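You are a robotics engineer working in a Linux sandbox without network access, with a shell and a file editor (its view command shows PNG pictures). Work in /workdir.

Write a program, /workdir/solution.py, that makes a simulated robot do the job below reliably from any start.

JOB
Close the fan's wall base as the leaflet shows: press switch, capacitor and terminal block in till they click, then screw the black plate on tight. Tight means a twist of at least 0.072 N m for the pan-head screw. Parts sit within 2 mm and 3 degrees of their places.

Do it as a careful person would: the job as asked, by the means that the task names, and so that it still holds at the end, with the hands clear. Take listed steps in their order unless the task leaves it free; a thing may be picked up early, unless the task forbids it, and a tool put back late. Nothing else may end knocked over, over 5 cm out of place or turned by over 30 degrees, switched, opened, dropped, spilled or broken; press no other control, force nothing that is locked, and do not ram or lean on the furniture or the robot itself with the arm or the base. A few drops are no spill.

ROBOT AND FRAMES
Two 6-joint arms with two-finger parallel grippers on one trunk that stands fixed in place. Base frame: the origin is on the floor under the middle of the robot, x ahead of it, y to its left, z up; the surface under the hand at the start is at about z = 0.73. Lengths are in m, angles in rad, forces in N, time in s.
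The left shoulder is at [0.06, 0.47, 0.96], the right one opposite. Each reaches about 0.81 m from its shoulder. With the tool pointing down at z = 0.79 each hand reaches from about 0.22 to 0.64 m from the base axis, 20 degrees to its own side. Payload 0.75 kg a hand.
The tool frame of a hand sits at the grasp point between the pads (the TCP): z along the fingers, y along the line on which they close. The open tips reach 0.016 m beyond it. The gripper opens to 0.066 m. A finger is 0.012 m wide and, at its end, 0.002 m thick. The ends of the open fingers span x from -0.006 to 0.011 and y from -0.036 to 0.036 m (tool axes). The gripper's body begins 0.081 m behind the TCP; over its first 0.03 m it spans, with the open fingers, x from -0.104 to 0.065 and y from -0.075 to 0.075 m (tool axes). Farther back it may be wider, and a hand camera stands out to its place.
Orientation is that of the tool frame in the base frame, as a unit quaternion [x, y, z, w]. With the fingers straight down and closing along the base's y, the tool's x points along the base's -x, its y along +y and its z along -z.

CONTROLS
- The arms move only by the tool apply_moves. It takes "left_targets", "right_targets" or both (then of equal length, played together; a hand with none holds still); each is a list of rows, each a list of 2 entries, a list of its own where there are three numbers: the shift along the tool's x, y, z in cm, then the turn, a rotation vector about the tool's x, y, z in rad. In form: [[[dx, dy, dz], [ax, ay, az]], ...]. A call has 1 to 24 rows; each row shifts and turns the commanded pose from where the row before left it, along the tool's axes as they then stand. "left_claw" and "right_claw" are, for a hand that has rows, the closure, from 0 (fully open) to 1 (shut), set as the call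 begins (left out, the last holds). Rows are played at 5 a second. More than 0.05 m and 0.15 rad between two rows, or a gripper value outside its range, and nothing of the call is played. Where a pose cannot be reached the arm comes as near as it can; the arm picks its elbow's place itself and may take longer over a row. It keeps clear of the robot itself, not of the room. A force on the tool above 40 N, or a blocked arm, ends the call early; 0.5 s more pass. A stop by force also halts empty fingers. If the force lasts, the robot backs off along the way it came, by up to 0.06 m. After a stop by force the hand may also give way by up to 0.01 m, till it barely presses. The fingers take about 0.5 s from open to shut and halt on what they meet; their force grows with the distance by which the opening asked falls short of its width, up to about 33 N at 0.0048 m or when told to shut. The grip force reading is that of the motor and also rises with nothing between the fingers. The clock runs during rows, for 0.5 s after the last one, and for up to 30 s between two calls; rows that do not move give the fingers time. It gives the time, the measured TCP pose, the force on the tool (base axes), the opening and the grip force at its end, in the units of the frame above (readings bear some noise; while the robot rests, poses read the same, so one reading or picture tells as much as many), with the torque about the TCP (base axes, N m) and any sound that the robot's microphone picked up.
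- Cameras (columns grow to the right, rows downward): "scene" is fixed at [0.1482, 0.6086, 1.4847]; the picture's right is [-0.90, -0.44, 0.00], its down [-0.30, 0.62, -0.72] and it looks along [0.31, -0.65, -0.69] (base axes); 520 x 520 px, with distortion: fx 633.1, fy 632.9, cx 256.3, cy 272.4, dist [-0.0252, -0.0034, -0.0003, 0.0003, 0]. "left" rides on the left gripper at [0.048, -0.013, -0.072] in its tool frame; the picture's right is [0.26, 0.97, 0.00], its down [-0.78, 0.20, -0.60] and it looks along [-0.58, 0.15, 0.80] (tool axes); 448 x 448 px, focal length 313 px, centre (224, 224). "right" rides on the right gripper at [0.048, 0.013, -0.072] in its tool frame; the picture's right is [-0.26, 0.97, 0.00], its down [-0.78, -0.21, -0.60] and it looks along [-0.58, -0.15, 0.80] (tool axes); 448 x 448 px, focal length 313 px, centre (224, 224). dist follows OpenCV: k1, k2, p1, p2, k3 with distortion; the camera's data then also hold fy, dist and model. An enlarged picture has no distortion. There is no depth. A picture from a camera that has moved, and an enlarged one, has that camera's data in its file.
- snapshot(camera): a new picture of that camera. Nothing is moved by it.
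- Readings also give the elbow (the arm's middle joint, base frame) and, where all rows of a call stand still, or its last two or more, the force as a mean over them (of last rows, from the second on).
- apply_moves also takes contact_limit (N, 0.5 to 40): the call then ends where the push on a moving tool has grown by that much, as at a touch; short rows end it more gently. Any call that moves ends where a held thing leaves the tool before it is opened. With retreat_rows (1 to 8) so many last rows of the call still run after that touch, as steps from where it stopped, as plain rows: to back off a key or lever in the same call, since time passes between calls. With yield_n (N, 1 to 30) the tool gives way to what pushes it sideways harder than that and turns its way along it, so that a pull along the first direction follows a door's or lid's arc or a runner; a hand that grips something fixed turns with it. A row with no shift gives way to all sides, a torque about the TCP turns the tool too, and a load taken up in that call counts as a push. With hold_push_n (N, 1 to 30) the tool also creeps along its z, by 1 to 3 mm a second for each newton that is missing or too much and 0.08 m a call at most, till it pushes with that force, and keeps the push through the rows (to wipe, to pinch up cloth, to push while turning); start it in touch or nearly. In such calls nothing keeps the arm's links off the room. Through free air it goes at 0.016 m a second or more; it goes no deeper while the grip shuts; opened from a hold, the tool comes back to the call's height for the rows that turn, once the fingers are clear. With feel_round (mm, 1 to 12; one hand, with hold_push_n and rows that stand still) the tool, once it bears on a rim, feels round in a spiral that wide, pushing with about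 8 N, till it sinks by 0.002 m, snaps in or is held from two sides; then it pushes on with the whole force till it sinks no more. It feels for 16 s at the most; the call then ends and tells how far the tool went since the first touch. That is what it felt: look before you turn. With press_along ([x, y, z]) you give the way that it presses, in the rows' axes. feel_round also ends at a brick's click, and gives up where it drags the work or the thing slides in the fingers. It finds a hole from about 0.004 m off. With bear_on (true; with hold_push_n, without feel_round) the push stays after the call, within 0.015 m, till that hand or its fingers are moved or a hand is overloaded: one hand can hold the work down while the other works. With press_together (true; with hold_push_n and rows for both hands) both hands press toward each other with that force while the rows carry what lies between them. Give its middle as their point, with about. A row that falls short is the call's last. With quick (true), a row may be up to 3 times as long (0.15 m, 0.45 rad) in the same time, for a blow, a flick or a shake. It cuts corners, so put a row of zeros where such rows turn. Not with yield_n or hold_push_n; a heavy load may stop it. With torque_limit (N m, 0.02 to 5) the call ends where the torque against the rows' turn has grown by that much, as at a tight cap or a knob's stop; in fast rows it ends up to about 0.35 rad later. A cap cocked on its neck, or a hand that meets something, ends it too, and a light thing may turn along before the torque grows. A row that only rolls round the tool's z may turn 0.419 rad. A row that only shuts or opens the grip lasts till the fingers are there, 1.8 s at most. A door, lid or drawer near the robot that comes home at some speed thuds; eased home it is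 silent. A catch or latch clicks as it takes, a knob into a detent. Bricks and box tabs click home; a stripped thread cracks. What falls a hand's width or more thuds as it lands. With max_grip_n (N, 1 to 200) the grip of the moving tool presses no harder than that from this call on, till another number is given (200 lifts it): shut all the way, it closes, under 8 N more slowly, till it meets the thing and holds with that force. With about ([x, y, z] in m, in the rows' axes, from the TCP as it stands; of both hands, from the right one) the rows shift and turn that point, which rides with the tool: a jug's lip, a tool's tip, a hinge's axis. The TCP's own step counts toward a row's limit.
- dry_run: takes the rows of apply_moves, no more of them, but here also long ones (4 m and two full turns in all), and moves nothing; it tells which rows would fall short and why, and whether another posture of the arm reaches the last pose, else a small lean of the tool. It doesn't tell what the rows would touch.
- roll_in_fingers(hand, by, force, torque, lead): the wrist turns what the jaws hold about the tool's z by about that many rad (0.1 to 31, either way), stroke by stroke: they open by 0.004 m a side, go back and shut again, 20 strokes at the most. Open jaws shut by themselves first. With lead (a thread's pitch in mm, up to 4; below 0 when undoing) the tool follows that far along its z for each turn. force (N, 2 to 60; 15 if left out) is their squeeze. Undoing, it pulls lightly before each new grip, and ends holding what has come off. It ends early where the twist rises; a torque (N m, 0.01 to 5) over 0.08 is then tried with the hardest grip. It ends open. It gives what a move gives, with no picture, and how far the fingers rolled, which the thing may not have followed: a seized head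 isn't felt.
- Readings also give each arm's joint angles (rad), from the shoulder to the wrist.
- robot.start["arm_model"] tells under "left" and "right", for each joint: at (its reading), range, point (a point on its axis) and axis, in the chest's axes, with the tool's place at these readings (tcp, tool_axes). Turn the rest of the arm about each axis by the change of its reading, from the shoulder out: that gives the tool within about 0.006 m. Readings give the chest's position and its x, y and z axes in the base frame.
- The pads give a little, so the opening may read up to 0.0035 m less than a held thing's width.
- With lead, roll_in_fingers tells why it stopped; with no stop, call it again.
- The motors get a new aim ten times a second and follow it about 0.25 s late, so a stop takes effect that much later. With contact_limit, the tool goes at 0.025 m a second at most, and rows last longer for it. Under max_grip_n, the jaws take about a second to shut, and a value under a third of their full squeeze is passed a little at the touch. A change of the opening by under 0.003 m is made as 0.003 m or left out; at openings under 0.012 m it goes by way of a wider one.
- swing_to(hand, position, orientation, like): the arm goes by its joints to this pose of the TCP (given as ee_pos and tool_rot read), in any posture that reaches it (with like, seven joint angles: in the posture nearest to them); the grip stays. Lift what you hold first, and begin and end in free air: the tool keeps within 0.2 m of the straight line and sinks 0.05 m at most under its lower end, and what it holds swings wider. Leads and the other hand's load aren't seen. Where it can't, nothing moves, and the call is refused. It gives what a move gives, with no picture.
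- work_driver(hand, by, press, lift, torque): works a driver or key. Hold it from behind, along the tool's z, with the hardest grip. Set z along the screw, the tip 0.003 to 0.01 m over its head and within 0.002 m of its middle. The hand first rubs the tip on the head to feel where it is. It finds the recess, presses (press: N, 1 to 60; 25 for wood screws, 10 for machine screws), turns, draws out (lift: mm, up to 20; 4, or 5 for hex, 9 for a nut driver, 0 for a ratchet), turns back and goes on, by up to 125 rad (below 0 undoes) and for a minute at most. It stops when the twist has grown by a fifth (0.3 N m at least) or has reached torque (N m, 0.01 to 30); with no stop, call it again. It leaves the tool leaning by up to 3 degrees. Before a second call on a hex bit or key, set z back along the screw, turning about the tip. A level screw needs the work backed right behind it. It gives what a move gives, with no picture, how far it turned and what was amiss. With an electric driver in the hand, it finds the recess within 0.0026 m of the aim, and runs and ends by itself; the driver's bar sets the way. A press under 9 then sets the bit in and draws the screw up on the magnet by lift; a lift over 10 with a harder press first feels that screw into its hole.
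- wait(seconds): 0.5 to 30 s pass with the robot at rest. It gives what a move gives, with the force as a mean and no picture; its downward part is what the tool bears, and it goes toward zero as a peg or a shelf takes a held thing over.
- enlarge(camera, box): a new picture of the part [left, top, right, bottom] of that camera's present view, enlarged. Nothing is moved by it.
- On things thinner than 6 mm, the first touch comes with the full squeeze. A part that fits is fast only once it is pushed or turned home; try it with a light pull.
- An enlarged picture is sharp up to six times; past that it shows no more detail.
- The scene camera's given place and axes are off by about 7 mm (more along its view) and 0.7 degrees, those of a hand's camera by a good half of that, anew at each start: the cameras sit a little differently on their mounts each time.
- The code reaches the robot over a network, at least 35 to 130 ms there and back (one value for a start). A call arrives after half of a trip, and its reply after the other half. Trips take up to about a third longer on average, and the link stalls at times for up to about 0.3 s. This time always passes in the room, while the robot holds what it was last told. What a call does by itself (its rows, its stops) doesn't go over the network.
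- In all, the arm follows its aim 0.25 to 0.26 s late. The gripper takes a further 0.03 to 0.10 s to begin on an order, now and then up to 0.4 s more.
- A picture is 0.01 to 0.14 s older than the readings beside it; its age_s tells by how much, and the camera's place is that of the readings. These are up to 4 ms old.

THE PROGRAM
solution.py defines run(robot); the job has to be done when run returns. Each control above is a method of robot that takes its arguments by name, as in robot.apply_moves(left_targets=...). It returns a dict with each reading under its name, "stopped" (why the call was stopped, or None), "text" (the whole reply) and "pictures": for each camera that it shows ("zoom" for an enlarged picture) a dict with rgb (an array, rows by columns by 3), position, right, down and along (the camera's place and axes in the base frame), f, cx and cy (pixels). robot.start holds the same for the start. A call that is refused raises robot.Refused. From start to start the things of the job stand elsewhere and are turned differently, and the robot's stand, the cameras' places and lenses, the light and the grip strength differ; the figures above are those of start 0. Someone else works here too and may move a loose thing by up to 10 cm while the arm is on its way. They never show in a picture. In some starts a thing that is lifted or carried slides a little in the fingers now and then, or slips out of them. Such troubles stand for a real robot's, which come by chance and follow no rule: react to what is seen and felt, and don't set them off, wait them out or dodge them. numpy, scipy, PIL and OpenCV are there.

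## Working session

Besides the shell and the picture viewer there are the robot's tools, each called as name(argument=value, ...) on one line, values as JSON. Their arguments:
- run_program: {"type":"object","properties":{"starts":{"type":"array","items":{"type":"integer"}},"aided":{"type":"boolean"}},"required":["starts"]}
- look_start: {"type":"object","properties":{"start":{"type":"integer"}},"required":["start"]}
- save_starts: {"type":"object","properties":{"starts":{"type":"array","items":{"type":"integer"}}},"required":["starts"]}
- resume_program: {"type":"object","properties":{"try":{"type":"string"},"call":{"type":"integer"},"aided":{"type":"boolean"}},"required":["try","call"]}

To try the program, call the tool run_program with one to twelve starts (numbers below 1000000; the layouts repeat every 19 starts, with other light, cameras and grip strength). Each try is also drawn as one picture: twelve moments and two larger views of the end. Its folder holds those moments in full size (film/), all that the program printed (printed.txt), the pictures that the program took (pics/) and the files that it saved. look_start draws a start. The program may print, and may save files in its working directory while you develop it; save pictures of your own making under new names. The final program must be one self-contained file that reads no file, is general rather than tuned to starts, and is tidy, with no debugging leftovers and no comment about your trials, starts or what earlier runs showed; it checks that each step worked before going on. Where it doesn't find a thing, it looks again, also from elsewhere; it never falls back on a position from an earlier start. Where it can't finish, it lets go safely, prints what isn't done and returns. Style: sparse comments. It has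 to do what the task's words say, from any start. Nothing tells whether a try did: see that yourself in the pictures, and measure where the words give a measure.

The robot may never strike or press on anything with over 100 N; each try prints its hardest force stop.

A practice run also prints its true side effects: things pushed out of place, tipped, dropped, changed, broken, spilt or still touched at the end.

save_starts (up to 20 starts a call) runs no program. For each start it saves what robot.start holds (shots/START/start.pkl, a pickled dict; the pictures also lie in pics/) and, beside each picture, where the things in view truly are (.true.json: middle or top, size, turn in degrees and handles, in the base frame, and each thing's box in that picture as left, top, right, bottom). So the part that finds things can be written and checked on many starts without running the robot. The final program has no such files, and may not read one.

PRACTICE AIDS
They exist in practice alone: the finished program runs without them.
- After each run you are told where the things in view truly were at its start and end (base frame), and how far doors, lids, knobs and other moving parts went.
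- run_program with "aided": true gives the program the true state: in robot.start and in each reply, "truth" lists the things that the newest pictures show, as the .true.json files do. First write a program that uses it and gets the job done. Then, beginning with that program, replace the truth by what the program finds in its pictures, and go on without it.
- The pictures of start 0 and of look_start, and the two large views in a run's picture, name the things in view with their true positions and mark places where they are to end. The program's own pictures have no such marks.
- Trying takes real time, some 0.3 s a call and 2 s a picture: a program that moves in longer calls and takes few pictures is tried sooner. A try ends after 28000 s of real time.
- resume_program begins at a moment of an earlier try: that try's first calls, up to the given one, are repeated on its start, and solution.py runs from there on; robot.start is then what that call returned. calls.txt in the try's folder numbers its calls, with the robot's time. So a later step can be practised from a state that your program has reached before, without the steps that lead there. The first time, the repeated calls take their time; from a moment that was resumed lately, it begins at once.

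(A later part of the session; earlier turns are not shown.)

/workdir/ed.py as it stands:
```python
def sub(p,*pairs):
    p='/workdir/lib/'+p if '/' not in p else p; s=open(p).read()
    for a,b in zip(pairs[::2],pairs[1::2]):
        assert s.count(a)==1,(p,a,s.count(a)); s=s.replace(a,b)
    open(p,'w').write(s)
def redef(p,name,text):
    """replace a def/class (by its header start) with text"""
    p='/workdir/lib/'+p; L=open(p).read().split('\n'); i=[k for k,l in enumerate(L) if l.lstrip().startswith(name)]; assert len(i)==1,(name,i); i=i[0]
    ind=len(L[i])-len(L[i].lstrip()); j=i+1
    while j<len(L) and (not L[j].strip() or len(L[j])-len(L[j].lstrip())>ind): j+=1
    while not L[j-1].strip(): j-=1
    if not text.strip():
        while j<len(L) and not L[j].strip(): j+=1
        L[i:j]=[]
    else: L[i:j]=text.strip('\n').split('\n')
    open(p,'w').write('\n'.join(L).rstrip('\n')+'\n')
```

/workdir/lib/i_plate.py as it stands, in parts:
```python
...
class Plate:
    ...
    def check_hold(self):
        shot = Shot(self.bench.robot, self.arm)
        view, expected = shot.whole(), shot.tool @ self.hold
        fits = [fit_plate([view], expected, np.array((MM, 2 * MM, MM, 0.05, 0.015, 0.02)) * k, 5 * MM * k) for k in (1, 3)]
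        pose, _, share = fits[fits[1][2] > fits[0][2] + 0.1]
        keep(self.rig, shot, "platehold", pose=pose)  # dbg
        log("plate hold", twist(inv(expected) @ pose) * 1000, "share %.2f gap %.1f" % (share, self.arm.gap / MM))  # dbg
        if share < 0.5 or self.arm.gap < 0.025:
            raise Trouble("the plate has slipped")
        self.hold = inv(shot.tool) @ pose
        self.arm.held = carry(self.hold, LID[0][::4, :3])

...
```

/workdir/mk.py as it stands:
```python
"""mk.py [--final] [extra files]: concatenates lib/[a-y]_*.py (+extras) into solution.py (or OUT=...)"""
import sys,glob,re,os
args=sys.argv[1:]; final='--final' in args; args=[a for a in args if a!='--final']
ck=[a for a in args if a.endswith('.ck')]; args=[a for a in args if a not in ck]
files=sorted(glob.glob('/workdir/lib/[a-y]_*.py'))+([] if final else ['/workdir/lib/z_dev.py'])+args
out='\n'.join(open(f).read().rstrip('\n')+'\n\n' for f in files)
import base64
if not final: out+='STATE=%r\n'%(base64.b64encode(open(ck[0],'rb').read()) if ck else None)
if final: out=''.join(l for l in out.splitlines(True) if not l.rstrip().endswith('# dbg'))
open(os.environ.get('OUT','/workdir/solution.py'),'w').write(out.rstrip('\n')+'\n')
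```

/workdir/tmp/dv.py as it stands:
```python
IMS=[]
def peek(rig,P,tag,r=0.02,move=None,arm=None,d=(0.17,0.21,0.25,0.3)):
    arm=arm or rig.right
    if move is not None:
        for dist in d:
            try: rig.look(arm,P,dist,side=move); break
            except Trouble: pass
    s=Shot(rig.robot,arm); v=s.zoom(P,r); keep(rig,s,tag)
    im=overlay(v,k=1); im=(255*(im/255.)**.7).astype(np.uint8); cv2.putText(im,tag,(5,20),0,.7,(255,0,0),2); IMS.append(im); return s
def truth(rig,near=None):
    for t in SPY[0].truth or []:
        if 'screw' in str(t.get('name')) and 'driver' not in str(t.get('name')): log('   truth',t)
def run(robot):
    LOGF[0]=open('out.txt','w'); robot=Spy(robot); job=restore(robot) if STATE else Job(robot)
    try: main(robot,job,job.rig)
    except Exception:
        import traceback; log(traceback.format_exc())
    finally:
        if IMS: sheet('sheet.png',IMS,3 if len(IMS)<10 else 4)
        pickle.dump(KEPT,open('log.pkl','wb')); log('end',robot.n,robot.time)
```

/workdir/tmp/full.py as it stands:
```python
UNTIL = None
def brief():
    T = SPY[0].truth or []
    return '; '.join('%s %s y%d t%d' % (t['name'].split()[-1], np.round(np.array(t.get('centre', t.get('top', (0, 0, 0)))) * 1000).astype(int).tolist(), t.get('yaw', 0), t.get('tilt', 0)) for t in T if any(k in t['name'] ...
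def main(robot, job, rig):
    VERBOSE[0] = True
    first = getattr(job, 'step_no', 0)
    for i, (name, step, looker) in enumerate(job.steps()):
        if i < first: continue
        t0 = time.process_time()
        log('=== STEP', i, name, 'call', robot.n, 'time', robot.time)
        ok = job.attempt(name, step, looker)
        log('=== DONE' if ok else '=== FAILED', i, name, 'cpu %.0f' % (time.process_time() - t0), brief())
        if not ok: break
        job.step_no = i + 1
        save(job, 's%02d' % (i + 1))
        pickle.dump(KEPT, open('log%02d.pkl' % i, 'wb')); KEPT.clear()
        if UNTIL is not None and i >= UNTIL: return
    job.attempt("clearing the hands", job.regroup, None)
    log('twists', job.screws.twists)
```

run_program(starts=[12,0,4,11], aided=true)

```text
start 12: the program ran to its end; ended at 121 s after 58 calls; force stops 0; side effects: none; picture: runs/035_start12/film.png
truly, at the start (base frame, m): black hanger plate middle [0.563, -0.353, 0.748], turned -90.0 degrees; rotary switch block middle [0.599, 0.154, 0.761], turned 50.0 degrees; plug-in capacitor middle [0.651, 0.237, 0.746], turned 73.0 degrees; terminal block middle [0.553, 0.341, 0.747], turned 9.0 degrees; pan-head screw middle [0.478, 0.106, 0.742], turned -168.0 degrees; pan-head screw middle [0.661, 0.09, 0.738], turned 21.0 degrees; pan-head screw middle [0.63, 0.307, 0.742], turned -28.0 degrees; pan-head screw middle [0.53, 0.123, 0.742], turned -171.0 degrees; green screwdriver middle [0.501, 0.247, 0.754], turned -90.0 degrees; open base housing middle [0.563, -0.054, 0.769], turned -90.0 degrees; cradle board middle [0.563, -0.058, 0.749], turned -90.0 degrees
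truly, at the end (base frame, m): black hanger plate middle [0.563, -0.353, 0.748], turned -90.0 degrees; rotary switch block middle [0.599, 0.154, 0.761], turned 50.0 degrees; plug-in capacitor middle [0.651, 0.237, 0.746], turned 73.0 degrees; terminal block middle [0.553, 0.341, 0.747], turned 9.0 degrees; pan-head screw middle [0.478, 0.106, 0.742], turned -168.0 degrees; pan-head screw middle [0.661, 0.09, 0.738], turned 21.0 degrees; pan-head screw middle [0.63, 0.307, 0.742], turned -28.0 degrees; pan-head screw middle [0.53, 0.123, 0.742], turned -171.0 degrees; yellow t-shirt middle [0.779, -0.453, 0.765], its own corners (two of the hem, then the upper outer ends) [[0.86, -0.458, 0.732], [0.784, -0.476, 0.731], [0.763, -0.355, 0.731], [0.84, -0.526, 0.733]], the middle of its top edge [0.687, -0.4, 0.732], 17% lying open; open base housing middle [0.563, -0.054, 0.769], turned -90.0 degrees; cradle board middle [0.563, -0.058, 0.749], turned -90.0 degrees; wall base leaflet middle [0.811, -0.08, 0.863], turned -94.0 degrees; green screwdriver middle [0.501, 0.247, 0.754], turned -90.0 degrees

start 0: the program ran to its end; ended at 122 s after 57 calls; force stops 0; side effects: none; picture: runs/035_start0/film.png
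truly, at the start (base frame, m): black hanger plate middle [0.481, -0.304, 0.748], turned 176.0 degrees; rotary switch block middle [0.593, 0.128, 0.756], turned -18.0 degrees; plug-in capacitor middle [0.463, 0.116, 0.746], turned -152.0 degrees; terminal block middle [0.591, 0.313, 0.747], turned -136.0 degrees; pan-head screw middle [0.542, 0.237, 0.743], turned -41.0 degrees; pan-head screw middle [0.523, 0.325, 0.743], turned -135.0 degrees; pan-head screw middle [0.412, 0.254, 0.733], turned -167.0 degrees; pan-head screw middle [0.6, 0.2, 0.743], turned 2.0 degrees; open base housing middle [0.513, -0.054, 0.769], turned -90.0 degrees; cradle board middle [0.513, -0.058, 0.749], turned -90.0 degrees; green screwdriver middle [0.451, 0.247, 0.754], turned -90.0 degrees; wall base leaflet middle [0.746, -0.083, 0.863], turned -91.0 degrees
truly, at the end (base frame, m): black hanger plate middle [0.481, -0.304, 0.748], turned 176.0 degrees; rotary switch block middle [0.593, 0.128, 0.756], turned -18.0 degrees; plug-in capacitor middle [0.463, 0.116, 0.746], turned -152.0 degrees; terminal block middle [0.591, 0.313, 0.747], turned -136.0 degrees; open base housing middle [0.513, -0.054, 0.769], turned -90.0 degrees; cradle board middle [0.513, -0.058, 0.749], turned -90.0 degrees; wall base leaflet middle [0.746, -0.083, 0.863], turned -91.0 degrees; green screwdriver middle [0.451, 0.247, 0.754], turned -90.0 degrees; yellow t-shirt middle [0.729, -0.453, 0.765], its own corners (two of the hem, then the upper outer ends) [[0.81, -0.458, 0.732], [0.734, -0.476, 0.731], [0.713, -0.355, 0.731], [0.79, -0.526, 0.733]], the middle of its top edge [0.637, -0.4, 0.732], 17% lying open

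start 4: the program ran to its end; ended at 122 s after 56 calls; force stops 0; side effects: none; picture: runs/035_start4/film.png
truly, at the start (base frame, m): black hanger plate middle [0.453, -0.48, 0.748], turned -105.0 degrees; rotary switch block middle [0.535, 0.052, 0.761], turned -117.0 degrees; plug-in capacitor middle [0.549, 0.179, 0.746], turned -123.0 degrees; terminal block middle [0.469, 0.218, 0.747], turned -166.0 degrees; pan-head screw middle [0.407, 0.019, 0.742], turned -69.0 degrees; pan-head screw middle [0.356, -0.01, 0.733], turned -27.0 degrees; pan-head screw middle [0.552, 0.24, 0.742], turned 70.0 degrees; pan-head screw middle [0.521, 0.244, 0.742], turned -113.0 degrees; green screwdriver middle [0.401, 0.147, 0.754], turned -90.0 degrees; open base housing middle [0.463, -0.154, 0.769], turned -90.0 degrees; cradle board middle [0.463, -0.158, 0.749], turned -90.0 degrees; wall base leaflet middle [0.688, -0.142, 0.863], turned -87.0 degrees
truly, at the end (base frame, m): black hanger plate middle [0.453, -0.48, 0.748], turned -105.0 degrees; rotary switch block middle [0.535, 0.052, 0.761], turned -117.0 degrees; plug-in capacitor middle [0.549, 0.179, 0.746], turned -123.0 degrees; terminal block middle [0.469, 0.218, 0.747], turned -166.0 degrees; pan-head screw middle [0.407, 0.019, 0.742], turned -69.0 degrees; pan-head screw middle [0.356, -0.01, 0.733], turned -27.0 degrees; pan-head screw middle [0.552, 0.24, 0.742], turned 70.0 degrees; pan-head screw middle [0.521, 0.244, 0.742], turned -113.0 degrees; yellow t-shirt middle [0.68, -0.553, 0.765], its own corners (two of the hem, then the upper outer ends) [[0.76, -0.557, 0.732], [0.684, -0.576, 0.731], [0.663, -0.454, 0.731], [0.74, -0.626, 0.733]], the middle of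 its top edge [0.588, -0.5, 0.732], 17% lying open; open base housing middle [0.463, -0.154, 0.769], turned -90.0 degrees; cradle board middle [0.463, -0.158, 0.749], turned -90.0 degrees; wall base leaflet middle [0.688, -0.142, 0.863], turned -87.0 degrees; green screwdriver middle [0.401, 0.147, 0.754], turned -90.0 degrees

start 11: the program ran to its end; ended at 121 s after 57 calls; force stops 0; side effects: none; picture: runs/035_start11/film.png
truly, at the start (base frame, m): black hanger plate middle [0.513, -0.353, 0.748], turned -90.0 degrees; rotary switch block middle [0.568, 0.147, 0.761], turned -90.0 degrees; plug-in capacitor middle [0.575, 0.253, 0.746], turned 91.0 degrees; terminal block middle [0.583, 0.346, 0.747], turned -134.0 degrees; pan-head screw middle [0.533, 0.292, 0.743], turned -178.0 degrees; pan-head screw middle [0.536, 0.342, 0.743], turned -19.0 degrees; pan-head screw middle [0.549, 0.194, 0.743], turned 150.0 degrees; pan-head screw middle [0.625, 0.128, 0.733], turned -113.0 degrees; green screwdriver middle [0.451, 0.247, 0.754], turned -90.0 degrees; open base housing middle [0.513, -0.054, 0.769], turned -90.0 degrees; cradle board middle [0.513, -0.058, 0.749], turned -90.0 degrees
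truly, at the end (base frame, m): black hanger plate middle [0.513, -0.353, 0.748], turned -90.0 degrees; rotary switch block middle [0.568, 0.147, 0.761], turned -90.0 degrees; plug-in capacitor middle [0.575, 0.253, 0.746], turned 91.0 degrees; terminal block middle [0.583, 0.346, 0.747], turned -134.0 degrees; pan-head screw middle [0.533, 0.292, 0.743], turned -178.0 degrees; pan-head screw middle [0.536, 0.342, 0.743], turned -19.0 degrees; pan-head screw middle [0.549, 0.194, 0.743], turned 150.0 degrees; pan-head screw middle [0.625, 0.128, 0.733], turned -113.0 degrees; yellow t-shirt middle [0.729, -0.453, 0.765], its own corners (two of the hem, then the upper outer ends) [[0.81, -0.457, 0.732], [0.734, -0.476, 0.731], [0.713, -0.354, 0.731], [0.79, -0.526, 0.733]], the middle of its top edge [0.638, -0.4, 0.732], 17% lying open; wall base leaflet middle [0.757, -0.111, 0.863], turned -94.0 degrees; open base housing middle [0.513, -0.054, 0.769], turned -90.0 degrees; cradle board middle [0.513, -0.058, 0.749], turned -90.0 degrees; green screwdriver middle [0.451, 0.247, 0.754], turned -90.0 degrees
```

```bash
cd /workdir && cat runs/035_start12/out.txt | cut -c1-300
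```

```text
=== STEP 0 calibrating call 0 time 0
lens right [ 3.73  3.07 -1.22 -3.79  2.05 -3.9 ] 0.903
register right 0 unsure 148.1 share 0.94 odd 1.8
white [0.99 1.   1.02] [162.58 164.58 167.53]
register right 0 unsure 5.4 share 0.97 odd 1.4
register right 0 unsure 4.6 share 0.99 odd 1.0
register right 0 unsure 1.3 share 0.96 odd 1.8
register right 0 unsure 1.0 share 0.99 odd 1.4
register right 0 unsure 0.9 share 0.98 odd 1.4
lens left [ 0.17 -2.27  0.95  4.38 -1.96  0.68] 0.992
register left 0 unsure 42.6 share 0.99 odd 1.7
white [1.09 1.01 0.91] [119.15 110.69  99.54]
register left 0 unsure 1.5 share 0.98 odd 0.9
register left 0 unsure 3.0 share 1.00 odd 1.5
register left 0 unsure 1.3 share 0.98 odd 2.4
register left 0 unsure 1.0 share 0.96 odd 1.8
register left 0 unsure 0.9 share 0.99 odd 1.3
=== DONE 0 calibrating cpu 5 plate [563, -353, 748] y-90 t0; block [599, 154, 761] y50 t9; capacitor [651, 237, 746] y73 t90; block [553, 341, 747] y9 t90; screw [478, 106, 742] y-168 t78; screw [661, 90, 738] y21 t30; screw [630, 307, 742] y-28 t78; screw [530, 123, 742] y-171 t78
checkpoint s01 call 51 time 104.3
=== STEP 1 bringing the board near call 51 time 104.3
plate spot [ 0.55 -0.36  0.68  0.01  0.01 -0.01] score 0.77 share 1.00
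plate [ 550.5  -357.22  681.71   13.23   31.3    -8.53] share 0.73
off workplace [153.75 -87.41   0.     0.     0.    -9.58]
Traceback (most recent call last):
  File "solution.py", line 2243, in run
    try: main(robot,job,job.rig)
         ~~~~^^^^^^^^^^^^^^^^^^^
  File "solution.py", line 2262, in main
    ok = job.attempt(name, step, looker)
  File "solution.py", line 2146, in attempt
    step()
    ~~~~^^
  File "solution.py", line 2026, in bring_near
    stops = [flat_frame(max(WORKPLACE[0] - 0.025, least), y), flat_frame(goal[0, 3], y)] * (abs(off[1]) > 0.04)
            ~~~~~~~~~~~~~~~~~~~~~~~~~~~~~~~~~~~~~~~~~~~~~~~~~~~~~~~~~~~~~~~~~~~~~~~~~~~~~^~~~~~~~~~~~~~~~~~~~~~
TypeError: can't multiply sequence by non-int of type 'numpy.bool'

end 58 120.8
```

```bash
cd /workdir && cat > tmp/e1.py <<'EOF'
from ed import *
sub('j_job.py', "* (abs(off[1]) > 0.04)", "* int(abs(off[1]) > 0.04)")
sub('i_plate.py', "fits[fits[1][2] > fits[0][2] + 0.1]", "fits[int(fits[1][2] > fits[0][2] + 0.1)]")
EOF
PYTHONPATH=. python tmp/e1.py; grep -n "\] \* (" lib/*.py | head; python -c "import numpy; print(numpy.__version__)"; python mk.py tmp/dv.py tmp/full.py
```

```text
lib/d_types.py:67:        self.rests = [(T, T) for T in sides + [np.eye(4)] * (turns == 2)]
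lib/d_types.py:117:        return -Z if T[2, 2] < -0.9 else unit(T[2, :3] * (1, 1, 0)) * np.sin(78 * DEG) + Z * np.cos(78 * DEG)
lib/f_rig.py:269:        direct = arm.q + share[:, None] * (goal - arm.q)
lib/g_bench.py:90:        known = [*(carry(rig.board, corners) for corners in DRIVER), *self.solids()] + [carry(rig.housing, SHELL)] * (not anywhere)
lib/h_hand.py:89:        tool = moved(pose @ grip, (seen - pose)[:3, 3] * (1, 1, 0))
lib/i_screws.py:35:        ahead = unit(tool[:3, 2] * (1, 1, 0))
lib/i_screws.py:122:        reply = self.rig.play({arm: [start] * (2 if gap else 3) + [end, np.r_[end[:5], arm.sign * to]]}, gap=gap, rest=1)
lib/j_job.py:56:                beyond = moved(goal, 0.8 * (goal - arm.pose())[:3, 3] * (1, 1, 0))
2.3.5
```

run_program(starts=[12,0,4,11], aided=true)

```text
start 12: the program ran to its end; ended at 2012 s after 1062 calls; force stops 0; side effects: none; picture: runs/036_start12/film.png
truly, at the start (base frame, m): black hanger plate middle [0.563, -0.353, 0.748], turned -90.0 degrees; rotary switch block middle [0.599, 0.154, 0.761], turned 50.0 degrees; plug-in capacitor middle [0.651, 0.237, 0.746], turned 73.0 degrees; terminal block middle [0.553, 0.341, 0.747], turned 9.0 degrees; pan-head screw middle [0.478, 0.106, 0.742], turned -168.0 degrees; pan-head screw middle [0.661, 0.09, 0.738], turned 21.0 degrees; pan-head screw middle [0.63, 0.307, 0.742], turned -28.0 degrees; pan-head screw middle [0.53, 0.123, 0.742], turned -171.0 degrees; green screwdriver middle [0.501, 0.247, 0.754], turned -90.0 degrees; open base housing middle [0.563, -0.054, 0.769], turned -90.0 degrees; cradle board middle [0.563, -0.058, 0.749], turned -90.0 degrees
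truly, at the end (base frame, m): black hanger plate middle [0.422, 0.029, 0.796], turned -93.0 degrees; pan-head screw middle [0.52, 0.33, 0.742], turned 13.0 degrees; pan-head screw middle [0.529, 0.082, 0.733], turned -80.0 degrees; pan-head screw middle [0.438, -0.07, 0.792], turned 97.0 degrees; pan-head screw middle [0.487, 0.259, 0.742], turned 174.0 degrees; green screwdriver middle [0.376, 0.321, 0.754], turned -93.0 degrees; open base housing middle [0.421, 0.018, 0.769], turned -93.0 degrees
pressing in the switch: the switch is nowhere to be seen
pressing in the switch: the switch is nowhere to be seen
putting in screw 1: the screw does not go into its hole
putting in screw 1: a place is beyond the left arm's reach
putting in screw 2: the screw cannot be gripped where it lies
putting in screw 2: the screw cannot be gripped where it lies
putting in screw 2: the screw cannot be gripped where it lies
putting in screw 2: the screw cannot be gripped where it lies
putting in screw 2: the screw cannot be gripped where it lies

start 0: the program ran to its end; ended at 962 s after 543 calls; force stops 0; side effects: none; picture: runs/036_start0/film.png
truly, at the start (base frame, m): black hanger plate middle [0.481, -0.304, 0.748], turned 176.0 degrees; rotary switch block middle [0.593, 0.128, 0.756], turned -18.0 degrees; plug-in capacitor middle [0.463, 0.116, 0.746], turned -152.0 degrees; terminal block middle [0.591, 0.313, 0.747], turned -136.0 degrees; pan-head screw middle [0.542, 0.237, 0.743], turned -41.0 degrees; pan-head screw middle [0.523, 0.325, 0.743], turned -135.0 degrees; pan-head screw middle [0.412, 0.254, 0.733], turned -167.0 degrees; pan-head screw middle [0.6, 0.2, 0.743], turned 2.0 degrees; open base housing middle [0.513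, -0.054, 0.769], turned -90.0 degrees; cradle board middle [0.513, -0.058, 0.749], turned -90.0 degrees; green screwdriver middle [0.451, 0.247, 0.754], turned -90.0 degrees; wall base leaflet middle [0.746, -0.083, 0.863], turned -91.0 degrees
truly, at the end (base frame, m): black hanger plate middle [0.424, 0.035, 0.799], turned -94.0 degrees; rotary switch block middle [0.428, 0.09, 0.763], turned 86.0 degrees; plug-in capacitor middle [0.424, 0.036, 0.772], turned 85.0 degrees; terminal block middle [0.42, -0.018, 0.771], turned -94.0 degrees; pan-head screw middle [0.476, 0.306, 0.742], turned 4.0 degrees; pan-head screw middle [0.463, 0.396, 0.742], turned 173.0 degrees; pan-head screw middle [0.313, 0.231, 0.733], turned -57.0 degrees; green screwdriver middle [0.385, 0.322, 0.754], turned -95.0 degrees; open base housing middle [0.423, 0.019, 0.769], turned -95.0 degrees; yellow t-shirt middle [0.729, -0.453, 0.765], its own corners (two of the hem, then the upper outer ends) [[0.81, -0.458, 0.732], [0.734, -0.476, 0.731], [0.713, -0.355, 0.731], [0.79, -0.526, 0.733]], the middle of its top edge [0.637, -0.4, 0.732], 17% lying open
laying the plate on: the plate does not lie inside the rim
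laying the plate on: the housing is nowhere to be seen
laying the plate on: the housing is nowhere to be seen
laying the plate on: the housing is nowhere to be seen
laying the plate on: the housing is nowhere to be seen

start 4: the program ran to its end; ended at 2085 s after 1249 calls; force stops 0; side effects: none; picture: runs/036_start4/film.png
truly, at the start (base frame, m): black hanger plate middle [0.453, -0.48, 0.748], turned -105.0 degrees; rotary switch block middle [0.535, 0.052, 0.761], turned -117.0 degrees; plug-in capacitor middle [0.549, 0.179, 0.746], turned -123.0 degrees; terminal block middle [0.469, 0.218, 0.747], turned -166.0 degrees; pan-head screw middle [0.407, 0.019, 0.742], turned -69.0 degrees; pan-head screw middle [0.356, -0.01, 0.733], turned -27.0 degrees; pan-head screw middle [0.552, 0.24, 0.742], turned 70.0 degrees; pan-head screw middle [0.521, 0.244, 0.742], turned -113.0 degrees; green screwdriver middle [0.401, 0.147, 0.754], turned -90.0 degrees; open base housing middle [0.463, -0.154, 0.769], turned -90.0 degrees; cradle board middle [0.463, -0.158, 0.749], turned -90.0 degrees; wall base leaflet middle [0.688, -0.142, 0.863], turned -87.0 degrees
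truly, at the end (base frame, m): black hanger plate middle [0.409, 0.034, 0.796], turned -93.0 degrees; pan-head screw middle [0.363, 0.2, 0.742], turned -72.0 degrees; pan-head screw middle [0.459, 0.124, 0.792], turned -92.0 degrees; pan-head screw middle [0.382, -0.063, 0.792], turned 30.0 degrees; pan-head screw middle [0.516, -0.309, 0.733], turned -122.0 degrees; green screwdriver middle [0.364, 0.328, 0.754], turned -93.0 degrees; yellow t-shirt middle [0.68, -0.553, 0.765], its own corners (two of the hem, then the upper outer ends) [[0.76, -0.557, 0.732], [0.684, -0.576, 0.731], [0.663, -0.454, 0.731], [0.74, -0.626, 0.733]], the middle of its top edge [0.588, -0.5, 0.732], 17% lying open; open base housing middle [0.409, 0.023, 0.769], turned -93.0 degrees
pressing in the switch: the switch is nowhere to be seen
pressing in the terminal block: the terminal block is nowhere to be seen
putting in screw 3: the fingers did not close on the screw
putting in screw 3: the screw is nowhere to be seen
putting in screw 3: a move was stopped: stopped in row 4 (left hand): the held thing left the tool; the commanded pose is now the measured one
putting in screw 3: the screw does not stand in its hole
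putting in screw 3: the screw cannot be gripped where it lies

start 11: the program ran to its end; ended at 1750 s after 940 calls; force stops 1, the hardest at 41 N; side effects: none; picture: runs/036_start11/film.png
truly, at the start (base frame, m): black hanger plate middle [0.513, -0.353, 0.748], turned -90.0 degrees; rotary switch block middle [0.568, 0.147, 0.761], turned -90.0 degrees; plug-in capacitor middle [0.575, 0.253, 0.746], turned 91.0 degrees; terminal block middle [0.583, 0.346, 0.747], turned -134.0 degrees; pan-head screw middle [0.533, 0.292, 0.743], turned -178.0 degrees; pan-head screw middle [0.536, 0.342, 0.743], turned -19.0 degrees; pan-head screw middle [0.549, 0.194, 0.743], turned 150.0 degrees; pan-head screw middle [0.625, 0.128, 0.733], turned -113.0 degrees; green screwdriver middle [0.451, 0.247, 0.754], turned -90.0 degrees; open base housing middle [0.513, -0.054, 0.769], turned -90.0 degrees; cradle board middle [0.513, -0.058, 0.749], turned -90.0 degrees
truly, at the end (base frame, m): black hanger plate middle [0.415, 0.028, 0.798], turned -97.0 degrees; pan-head screw middle [0.426, -0.072, 0.792], turned 58.0 degrees; pan-head screw middle [0.498, 0.278, 0.747], turned -52.0 degrees; pan-head screw middle [0.382, -0.068, 0.792], turned 138.0 degrees; pan-head screw middle [0.625, 0.128, 0.733], turned -113.0 degrees; green screwdriver middle [0.377, 0.321, 0.754], turned -96.0 degrees; open base housing middle [0.412, 0.017, 0.769], turned -95.0 degrees
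pressing in the capacitor: a move was stopped: stopped in row 3 (left hand): the force on the tool passed its limit at 41 N (the readings are from after the stop); the commanded pose is now the measured one
putting in screw 3: a hole in the plate cannot be seen
putting in screw 3: the right camera cannot be brought to look
putting in screw 3: the right camera cannot be brought to look
putting in screw 3: the right camera cannot be brought to look
putting in screw 3: a hole in the plate cannot be seen
```

```bash
cd /workdir && ls runs/036_start12 && cut -c1-220 runs/036_start12/out.txt | grep -v "^register\|^blobs" | head -230
```

```text
calls.txt
film
film.png
log.pkl
log00.pkl
log01.pkl
log02.pkl
log03.pkl
log04.pkl
log05.pkl
log06.pkl
log07.pkl
out.txt
pics
printed.txt
s01.ck
s02.ck
s03.ck
s04.ck
s05.ck
s06.ck
s07.ck
s08.ck
solution.py
=== STEP 0 calibrating call 0 time 0
lens right [ 3.73  3.07 -1.22 -3.79  2.05 -3.9 ] 0.903
white [0.99 1.   1.02] [162.06 163.92 166.84]
lens left [ 0.17 -2.27  0.95  4.38 -1.96  0.68] 0.992
white [1.09 1.01 0.9 ] [120.36 111.42  99.65]
=== DONE 0 calibrating cpu 4 plate [563, -353, 748] y-90 t0; block [599, 154, 761] y50 t9; capacitor [651, 237, 746] y73 t90; block [553, 341, 747] y9 t90; screw [478, 106, 742] y-168 t78; screw [661, 90, 738] y21 t30; s
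checkpoint s01 call 51 time 103.7
=== STEP 1 bringing the board near call 51 time 103.7
plate spot [ 0.55 -0.36  0.68  0.01  0.01 -0.01] score 0.77 share 1.00
plate [ 550.36 -356.74  681.16   14.85   38.41   -8.25] share 0.71
off workplace [153.87 -87.22   0.     0.     0.    -9.82]
drag 0.387 15.0
gap 0.002
  short [ 18.01 -10.15   2.04   4.67  -9.81 -33.88]
  then [  3.06  -4.9    1.15   0.99  -5.95 -41.02]
  short [-14.83   1.87  -1.51  -9.09  26.62   1.31]
  then [-15.29   2.44  -2.64 -13.49  42.04  17.21]
  short [ 14.76 -19.03  -0.84 -16.88  10.04 -32.98]
  then [ 15.72 -13.36  -0.46 -23.01   1.07 -49.59]
off workplace [ 14.37 -14.77   0.     0.     0.   -61.94]
=== DONE 1 bringing the board near cpu 1 plate [408, -282, 748] y-93 t0; block [461, 231, 755] y64 t45; capacitor [526, 303, 746] y70 t90; block [433, 411, 747] y6 t90; screw [346, 180, 742] y-171 t78; screw [529, 82, 73
checkpoint s02 call 86 time 175.3
=== STEP 2 finding the parts call 86 time 175.3
notice switch [201.16 240.91 743.85] share 1.00 score 0.29 body 1.34 <nothing>
notice capacitor [515.84 290.88 751.29] share 0.89 score 0.59 body 1.90 <capacitor 10mm tilt 90>
notice terminal block [445.43 237.   752.09] share 0.55 score 0.33 body 0.97 <block 16mm tilt 45>
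notice screw [452.99 244.55 744.35] share 0.59 score 0.38 body 0.40 <block 14mm tilt 45>
notice screw [439.72 230.23 744.35] share 0.61 score 0.43 body 0.43 <nothing>
notice screw [339.53 177.21 744.35] share 0.96 score 0.48 body 1.94 <screw 8mm tilt 78>
notice screw [394.13 190.46 744.35] share 0.74 score 0.42 body 1.79 <screw 7mm tilt 78>
notice screw [502.59 377.63 744.35] share 0.66 score 0.32 body 2.16 <screw 6mm tilt 78>
notice screw [473.91 249.23 744.35] share 0.43 score 0.27 body 0.34 <block 19mm tilt 45>
notice screw [513.35 195.24 744.35] share 0.45 score 0.22 body 0.34 <nothing>
notice screw [337.8  185.38 753.35] share 0.87 score 0.48 body 2.06 <screw 12mm tilt 78>
notice terminal block [423.02 411.87 752.09] share 0.91 score 0.52 body 1.31 <block 5mm tilt 90>
=== DONE 2 finding the parts cpu 4 plate [408, -282, 748] y-93 t0; block [461, 231, 755] y64 t45; capacitor [526, 303, 746] y70 t90; block [433, 411, 747] y6 t90; screw [346, 180, 742] y-171 t78; screw [529, 82, 733] y-8
checkpoint s03 call 102 time 184.8
=== STEP 3 pressing in the switch call 102 time 184.8
locate switch [192.84 230.84 753.82] [ 0.96 -0.05 -0.29] share 0.30 score 0.18 sure 0.20 <nothing>
notice switch [190.9  191.22 743.85] share 0.65 score 0.32 body 1.61 <nothing>
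locate switch [184.24 191.87 746.2 ] [-0.3   0.01 -0.95] share 0.33 score 0.18 sure 0.10 <nothing>
notice switch [190.97  73.09 743.85] share 0.54 score 0.26 body 1.11 <nothing>
locate switch [171.73  82.2  758.81] [ 0.56 -0.03 -0.83] share 0.36 score 0.19 sure 0.14 <nothing>
notice switch [191.15 -27.69 743.85] share 0.56 score 0.24 body 1.60 <nothing>
notice switch [273.21 120.74 743.85] share 0.10 score 0.07 body 0.92 <nothing>
notice switch [291.16  86.47 743.85] share 0.07 score 0.20 body 0.89 <nothing>
notice switch [434.38 216.52 761.85] share 0.70 score 0.35 body 0.90 <nothing>
notice switch [467.18 204.18 752.85] share 0.78 score 0.34 body 0.76 <block 24mm tilt 45>
notice switch [411.58 161.19 760.85] share 0.32 score 0.21 body 1.05 <nothing>
notice switch [209.9  277.98 743.85] share 0.38 score 0.26 body 1.39 <nothing>
notice switch [190.8  119.67 743.85] share 0.48 score 0.24 body 1.27 <nothing>
notice switch [192.89 322.98 743.85] share 0.94 score 0.33 body 1.29 <nothing>
locate switch [188.24 319.65 754.43] [-0.14  0.98 -0.18] share 0.36 score 0.18 sure 0.09 <nothing>
notice switch [192.42 200.27 743.85] share 0.58 score 0.26 body 1.30 <nothing>
locate switch [180.19 187.15 749.07] [0.32 0.89 0.32] share 0.32 score 0.18 sure 0.02 <nothing>
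TROUBLE pressing in the switch : the switch is nowhere to be seen call 160
notice switch [191.08 112.93 743.85] share 0.60 score 0.28 body 1.25 <nothing>
locate switch [171.05  93.06 758.28] [ 0.52 -0.04 -0.85] share 0.45 score 0.20 sure 0.10 <nothing>
locate switch [184.09 109.6  746.29] [-1.    0.06 -0.08] share 0.33 score 0.19 sure 0.10 <nothing>
notice switch [192.94 186.65 743.85] share 0.52 score 0.28 body 1.41 <nothing>
locate switch [184.84 178.55 734.56] [ 0.96 -0.01 -0.28] share 0.36 score 0.17 sure 0.10 <nothing>
notice switch [190.63 118.16 743.85] share 0.57 score 0.29 body 1.21 <nothing>
locate switch [180.36 116.74 742.21] [-0.35 -0.25 -0.9 ] share 0.45 score 0.18 sure 0.03 <nothing>
locate switch [182.47 112.27 751.21] [-0.13  0.99 -0.1 ] share 0.38 score 0.19 sure 0.17 <nothing>
notice switch [212.1  282.34 743.85] share 0.39 score 0.29 body 1.28 <nothing>
notice switch [192.18 125.74 743.85] share 0.43 score 0.30 body 1.61 <nothing>
notice switch [192.7  318.33 743.85] share 0.31 score 0.32 body 1.44 <nothing>
notice switch [192.06 209.74 743.85] share 0.24 score 0.26 body 1.40 <nothing>
notice switch [297.84 145.04 743.85] share 0.00 score 0.28 body 0.91 <nothing>
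notice switch [322.15 -11.55 752.85] share 0.47 score 0.29 body 0.98 <nothing>
notice switch [339.19   1.38 752.85] share 0.49 score 0.31 body 0.97 <nothing>
notice switch [279.47 144.59 743.85] share 0.02 score 0.18 body 1.16 <nothing>
notice switch [441.24 218.9  752.85] share 0.71 score 0.35 body 0.91 <nothing>
notice switch [466.5  203.74 754.85] share 0.93 score 0.34 body 0.74 <nothing>
notice switch [411.55 160.96 760.85] share 0.32 score 0.21 body 1.04 <nothing>
notice switch [210.23 277.25 743.85] share 0.35 score 0.27 body 1.40 <nothing>
notice switch [190.61 121.64 743.85] share 0.52 score 0.23 body 1.28 <nothing>
notice switch [192.74 319.94 743.85] share 0.90 score 0.33 body 1.42 <nothing>
locate switch [182.46 320.6  747.23] [ 0.01  1.   -0.02] share 0.40 score 0.19 sure 0.01 <nothing>
notice switch [191.03 172.53 743.85] share 0.65 score 0.33 body 1.15 <nothing>
locate switch [179.27 177.6  740.55] [ 0.01  0.09 -1.  ] share 0.39 score 0.20 sure 0.08 <nothing>
TROUBLE pressing in the switch : the switch is nowhere to be seen call 238
notice switch [190.34 130.94 743.85] share 0.59 score 0.27 body 1.25 <nothing>
locate switch [184.34 130.47 744.67] [-0.55  0.07 -0.83] share 0.46 score 0.17 sure 0.07 <nothing>
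locate switch [180.64 119.66 750.2 ] [0.   1.   0.01] share 0.37 score 0.18 sure 0.16 <nothing>
notice switch [211.95 292.6  743.85] share 0.32 score 0.28 body 1.47 <nothing>
notice switch [190.63  33.51 743.85] share 0.59 score 0.26 body 1.40 <nothing>
locate switch [183.5   24.2  752.89] [-0.02 -1.   -0.02] share 0.44 score 0.17 sure 0.13 <nothing>
locate switch [181.14  26.22 741.97] [ 1.   -0.02  0.04] share 0.39 score 0.17 sure 0.01 <nothing>
notice switch [194.33 116.82 743.85] share 0.43 score 0.28 body 1.52 <nothing>
notice switch [340.62  76.94 772.85] share 0.40 score 0.28 body 1.04 <nothing>
notice switch [ 424.15 -171.86  757.85] share 0.62 score 0.34 body 1.57 <nothing>
locate switch [ 402.04 -178.1   745.01] [0.85 0.1  0.52] share 0.44 score 0.23 sure 0.04 <nothing>
locate switch [ 399.13 -178.35  750.37] [ 0.62 -0.07  0.78] share 0.39 score 0.21 sure 0.00 <nothing>
notice switch [369.23 -91.01 752.85] share 0.48 score 0.23 body 1.61 <nothing>
notice switch [451.02 -89.28 781.85] share 0.39 score 0.22 body 1.55 <nothing>
notice switch [ 408.4  -164.58  757.85] share 0.48 score 0.27 body 1.57 <nothing>
notice switch [ 404.56 -113.98  798.85] share 0.34 score 0.24 body 0.83 <nothing>
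notice switch [ 449.71 -198.03  757.85] share 0.36 score 0.26 body 1.60 <nothing>
notice switch [ 378.93 -171.84  757.85] share 0.38 score 0.22 body 1.50 <nothing>
notice switch [ 400.21 -240.62  757.85] share 0.48 score 0.28 body 1.62 <nothing>
notice switch [405.5  -84.37 766.85] share 0.44 score 0.23 body 1.55 <nothing>
notice switch [429.93 -26.77 766.85] share 0.64 score 0.33 body 1.48 <nothing>
locate switch [408.86 -18.52 749.42] [-1.    0.04  0.08] share 0.37 score 0.22 sure 0.12 <nothing>
notice switch [463.94 250.49 752.85] share 0.79 score 0.38 body 1.29 <block 12mm tilt 45>
locate switch [450.32 231.08 759.35] [-0.66  0.42  0.63] share 0.77 score 0.31 sure 0.27 <block 12mm tilt 45>
grounded 36.649 -0.97
plan switch direct 0.61 chosen 0.61 here 1.00 last 1.00 lean 18 None
pregrasp [-0.04 -0.1  -0.67] share 0.75
grip 32.9 of 33.6 [-0.36  0.03 -0.41]
hold [ 0.38 -3.65 -0.81] [-0.32 -0.22  1.15] share 0.92 gap 32.9
hold [-0.08 -0.02  0.11] [ 0.02 -0.05 -0.06] share 0.88 gap 32.9
bring slack 0.40 ends 5.6 rest 16.4
down [ 2.59 60.36 63.06]
down [-1.11 59.67 54.37]
down [-0.1  60.21 50.01]
down [ 0.25 60.67 44.55]
down [-0.08 60.62 39.59]
lean [-1.51 60.56 36.12]
lean [-1.19 60.16 35.62]
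lean [-0.96 60.05 35.14]
hold [-0.01  0.44 -0.07] [ 0.02 -0.02 -0.18] share 0.96 gap 32.9
bring slack 0.40 ends 5.5 rest 16.0
down [-0.49 60.92 59.81]
down [-0.25 60.76 54.5 ]
down [ 0.25 60.89 50.07]
down [-0.25 60.37 44.23]
down [-0.21 60.18 40.89]
lean [-1.54 60.97 37.01]
lean [-1.18 60.66 36.51]
lean [-1.31 60.77 36.52]
hold [-0.18 -0.11  0.09] [0.05 0.01 0.04] share 0.92 gap 32.9
bring slack 0.41 ends 5.6 rest 16.3
down [-0.43 60.29 59.49]
down [ 0.02 60.55 54.27]
down [ 0.3  60.96 50.08]
down [-0.73 61.13 44.03]
down [-0.34 60.43 39.07]
lean [-0.82 60.18 35.43]
lean [-0.72 60.13 33.2 ]
press 4 [-1.59  0.9   1.98] [-7.6, 5.9, 7.5]
press 8 [-1.48  0.78  1.94] [-3.2, 2.3, 9.6]
press 12 [-1.26  0.56  1.74] [-0.1, 0.8, 15.2]
press 16 [-1.31  0.51  1.68] [-0.9, 0.4, 16.3]
press 20 [-1.17  0.37  1.57] [2.8, -3.0, 20.0]
  [408 apply_moves t=742] heard: snap
press 24 [-1.41  0.8   0.45] [1.1, 0.4, 22.3]
=== DONE 3 pressing in the switch cpu 51 plate [408, -282, 748] y-93 t0; block [425, 89, 763] y177 t0; capacitor [525, 303, 746] y70 t90; block [433, 412, 747] y6 t90; screw [345, 181, 742] y-171 t78; screw [529, 82, 733
checkpoint s04 call 410 time 744.9
=== STEP 4 pressing in the capacitor call 410 time 744.9
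locate capacitor [520.   299.52 744.79] [ 0.93 -0.35  0.06] share 0.80 score 0.52 sure 0.64 <capacitor 6mm tilt 90>
grounded 4.424 -1.107
plan capacitor direct -0.90 chosen 0.47 here 1.00 last 1.00 lean 40 [ 0.48  0.28  0.76  1.41 -0.82 -0.82]
pregrasp [-0.53  0.22 -2.03] share 0.98
grip 22.9 of 23.8 [-0.8   0.37 -0.44]
hold [ 0.16  0.51 -0.64] [-0.03 -0.15 -0.01] share 0.96 gap 22.9
hold [ 0.08 -0.94 -0.05] [0.   0.01 0.12] share 0.93 gap 22.9
bring slack 0.35 ends 13.2 rest 23.1
locate capacitor [480.56 281.62 755.66] [-0.85 -0.52 -0.  ] share 0.75 score 0.53 sure 0.13 <capacitor 7mm tilt 90>
grounded 1.34 -1.244
plan capacitor direct 0.95 chosen 0.95 here 1.00 last 1.00 lean 50 None
pregrasp [-0.48 -0.42 -0.55] share 0.94
grip 12.9 of 13.8 [0.08 0.49 1.44]
hold [ 1.44 -1.02  0.71] [-1.37 -0.18  1.68] share 0.98 gap 12.9
hold [-2.13  4.39 -1.51] [0.03 0.51 1.05] share 0.96 gap 12.9
bring slack 0.36 ends 5.3 rest 14.2
down [-1.67  7.8  38.81]
down [ 0.48  6.06 36.94]
lean [-0.64  7.92 34.66]
lean [-0.38  7.83 34.54]
lean [-0.46  7.77 34.58]
hold [-0.18  0.58 -0.65] [ 0.07  0.1  -0.11] share 0.96 gap 12.9
bring slack 0.36 ends 5.2 rest 14.4
down [ 1.55  4.65 43.92]
down [-0.49  4.88 37.45]
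lean [-1.4   4.48 33.09]
press 4 [1.71 1.02 5.29] [-5.3, 7.2, 8.5]
press 8 [2.22 1.08 4.35] [-4.5, 6.2, 10.1]
  [505 apply_moves t=920] heard: snap
press 12 [2.43 1.2  1.58] [0.1, 0.6, 10.9]
=== DONE 4 pressing in the capacitor cpu 6 plate [408, -282, 748] y-93 t0; block [425, 90, 763] y177 t0; capacitor [423, 35, 772] y87 t2; block [433, 412, 747] y6 t90; screw [345, 181, 742] y-171 t78; screw [529, 82, 733
checkpoint s05 call 507 time 923.6
=== STEP 5 pressing in the terminal block call 507 time 923.6
locate terminal block [428.16 409.55 746.27] [ 0.09 -0.99  0.04] share 0.81 score 0.49 sure 0.95 <block 5mm tilt 90>
grounded 3.043 -0.732
plan terminal block direct -0.90 chosen 0.39 here 1.00 last 1.00 lean 45 [ 0.5   0.32  0.76  0.66 -1.82 -1.82]
pregrasp [-0.31  0.39 -0.88] share 0.80
grip 20.7 of 22.0 [-0.87 -0.67  0.23]
hold [-1.81  6.81 -2.43] [-0.1   0.47  3.33] share 0.76 gap 20.7
hold [-0.49 -7.17  0.47] [ 0.24 -0.33 -2.25] share 0.86 gap 20.7
bring slack 0.14 ends 15.4 rest 25.8
locate terminal block [502.05 320.24 758.34] [-0.61  0.79 -0.01] share 0.96 score 0.58 sure 0.30 <block 6mm tilt 90>
grounded 0.797 -0.661
plan terminal block direct 0.86 chosen 0.86 here 1.00 last 1.00 lean 55 None
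pregrasp [-0.17 -1.16 -1.03] share 1.00
grip 15.2 of 16.0 [0.72 0.99 0.26]
hold [-0.74  0.91 -0.1 ] [-0.51 -0.12 -0.06] share 0.94 gap 15.2
hold [-0.61 -0.67 -0.21] [ 0.03  0.06 -0.15] share 0.98 gap 15.2
bring slack 0.39 ends 7.1 rest 16.2
down [ -0.42 -48.02  41.58]
down [ -0.43 -48.25  37.  ]
lean [ -1.15 -47.4   31.24]
press 4 [-1.48  0.02  2.68] [2.4, -4.1, 10.4]
press 8 [-2.39  1.03  1.93] [-5.0, 7.7, 10.5]
press 12 [-2.34  0.81  1.74] [1.3, -1.3, 13.9]
press 16 [-2.54  0.88  1.64] [-2.2, 1.6, 16.0]
  [583 apply_moves t=1066] heard: snap
press 20 [-1.8   0.35  1.25] [-4.2, 4.5, 18.0]
=== DONE 5 pressing in the terminal block cpu 5 plate [408, -282, 748] y-93 t0; block [425, 90, 763] y177 t0; capacitor [422, 35, 772] y86 t2; block [419, -19, 771] y87 t0; screw [345, 181, 742] y-171 t78; screw [529, 82
checkpoint s06 call 585 time 1068.8
=== STEP 6 laying the plate on call 585 time 1068.8
plate spot [ 0.4  -0.29  0.68  0.01  0.01 -0.06] score 0.66 share 1.00
plate [ 396.86 -285.01  682.02    3.07   -2.64  -61.44] share 0.81
plate pregrasp [-1.07 -0.22  0.47  1.78  8.02  3.56] 1.0
plate hold [-1.01 -0.39  0.24 -0.46  2.28  3.06] share 1.00 gap 27.4
plate hold [-0.05 -0.24  0.16 -0.44 -1.61 -1.66] share 1.00 gap 27.4
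plate hover [ 1.06  0.02 10.37 -1.65 -5.17 -2.08]
plate low [ 0.37 -0.68  5.76 -9.42  3.7  -3.89]
plate lean [-0.13 -0.63  1.25 -0.36  0.57 -5.53]
plate seat [ 0.03 -0.32  0.73 -0.31  3.31 -3.85] share 0.86 heights 0.5 0.9 [{'name': 'black hanger plate', 'centre': [0.422, 0.029, 0.796], 'size': [0.25, 0.129, 0.018], 'yaw': -93.0, 'tilt': 0, 'foot_top_z': [0.787, 0.
=== DONE 6 laying the plate on cpu 2 plate [422, 29, 796] y-93 t0; block [425, 90, 763] y177 t0; capacitor [422, 35, 772] y86 t2; block [419, -19, 771] y87 t0; screw [345, 181, 742] y-171 t78; screw [529, 82, 733] y-80 t
checkpoint s07 call 630 time 1159.4
=== STEP 7 putting in screw 1 call 630 time 1159.4
locate screw [338.51 179.14 742.57] [ 0.68 -0.7   0.23] share 0.71 score 0.38 sure inf <screw 7mm tilt 78>
grounded 1.114 -0.225
plan screw direct -1.00 chosen 0.48 here 0.99 last 0.99 lean 17 [0.5  0.32 0.74 1.75 0.   0.  ]
pregrasp [-0.32 -0.29 -0.01] share 0.90
grip 15.2 of 16.0 [-1.06  1.71  0.71]
hold [ 0.63  1.43 -0.55] [-0.59 -0.04  0.76] share 0.76 gap 15.2
hold doubtful 0.50
```

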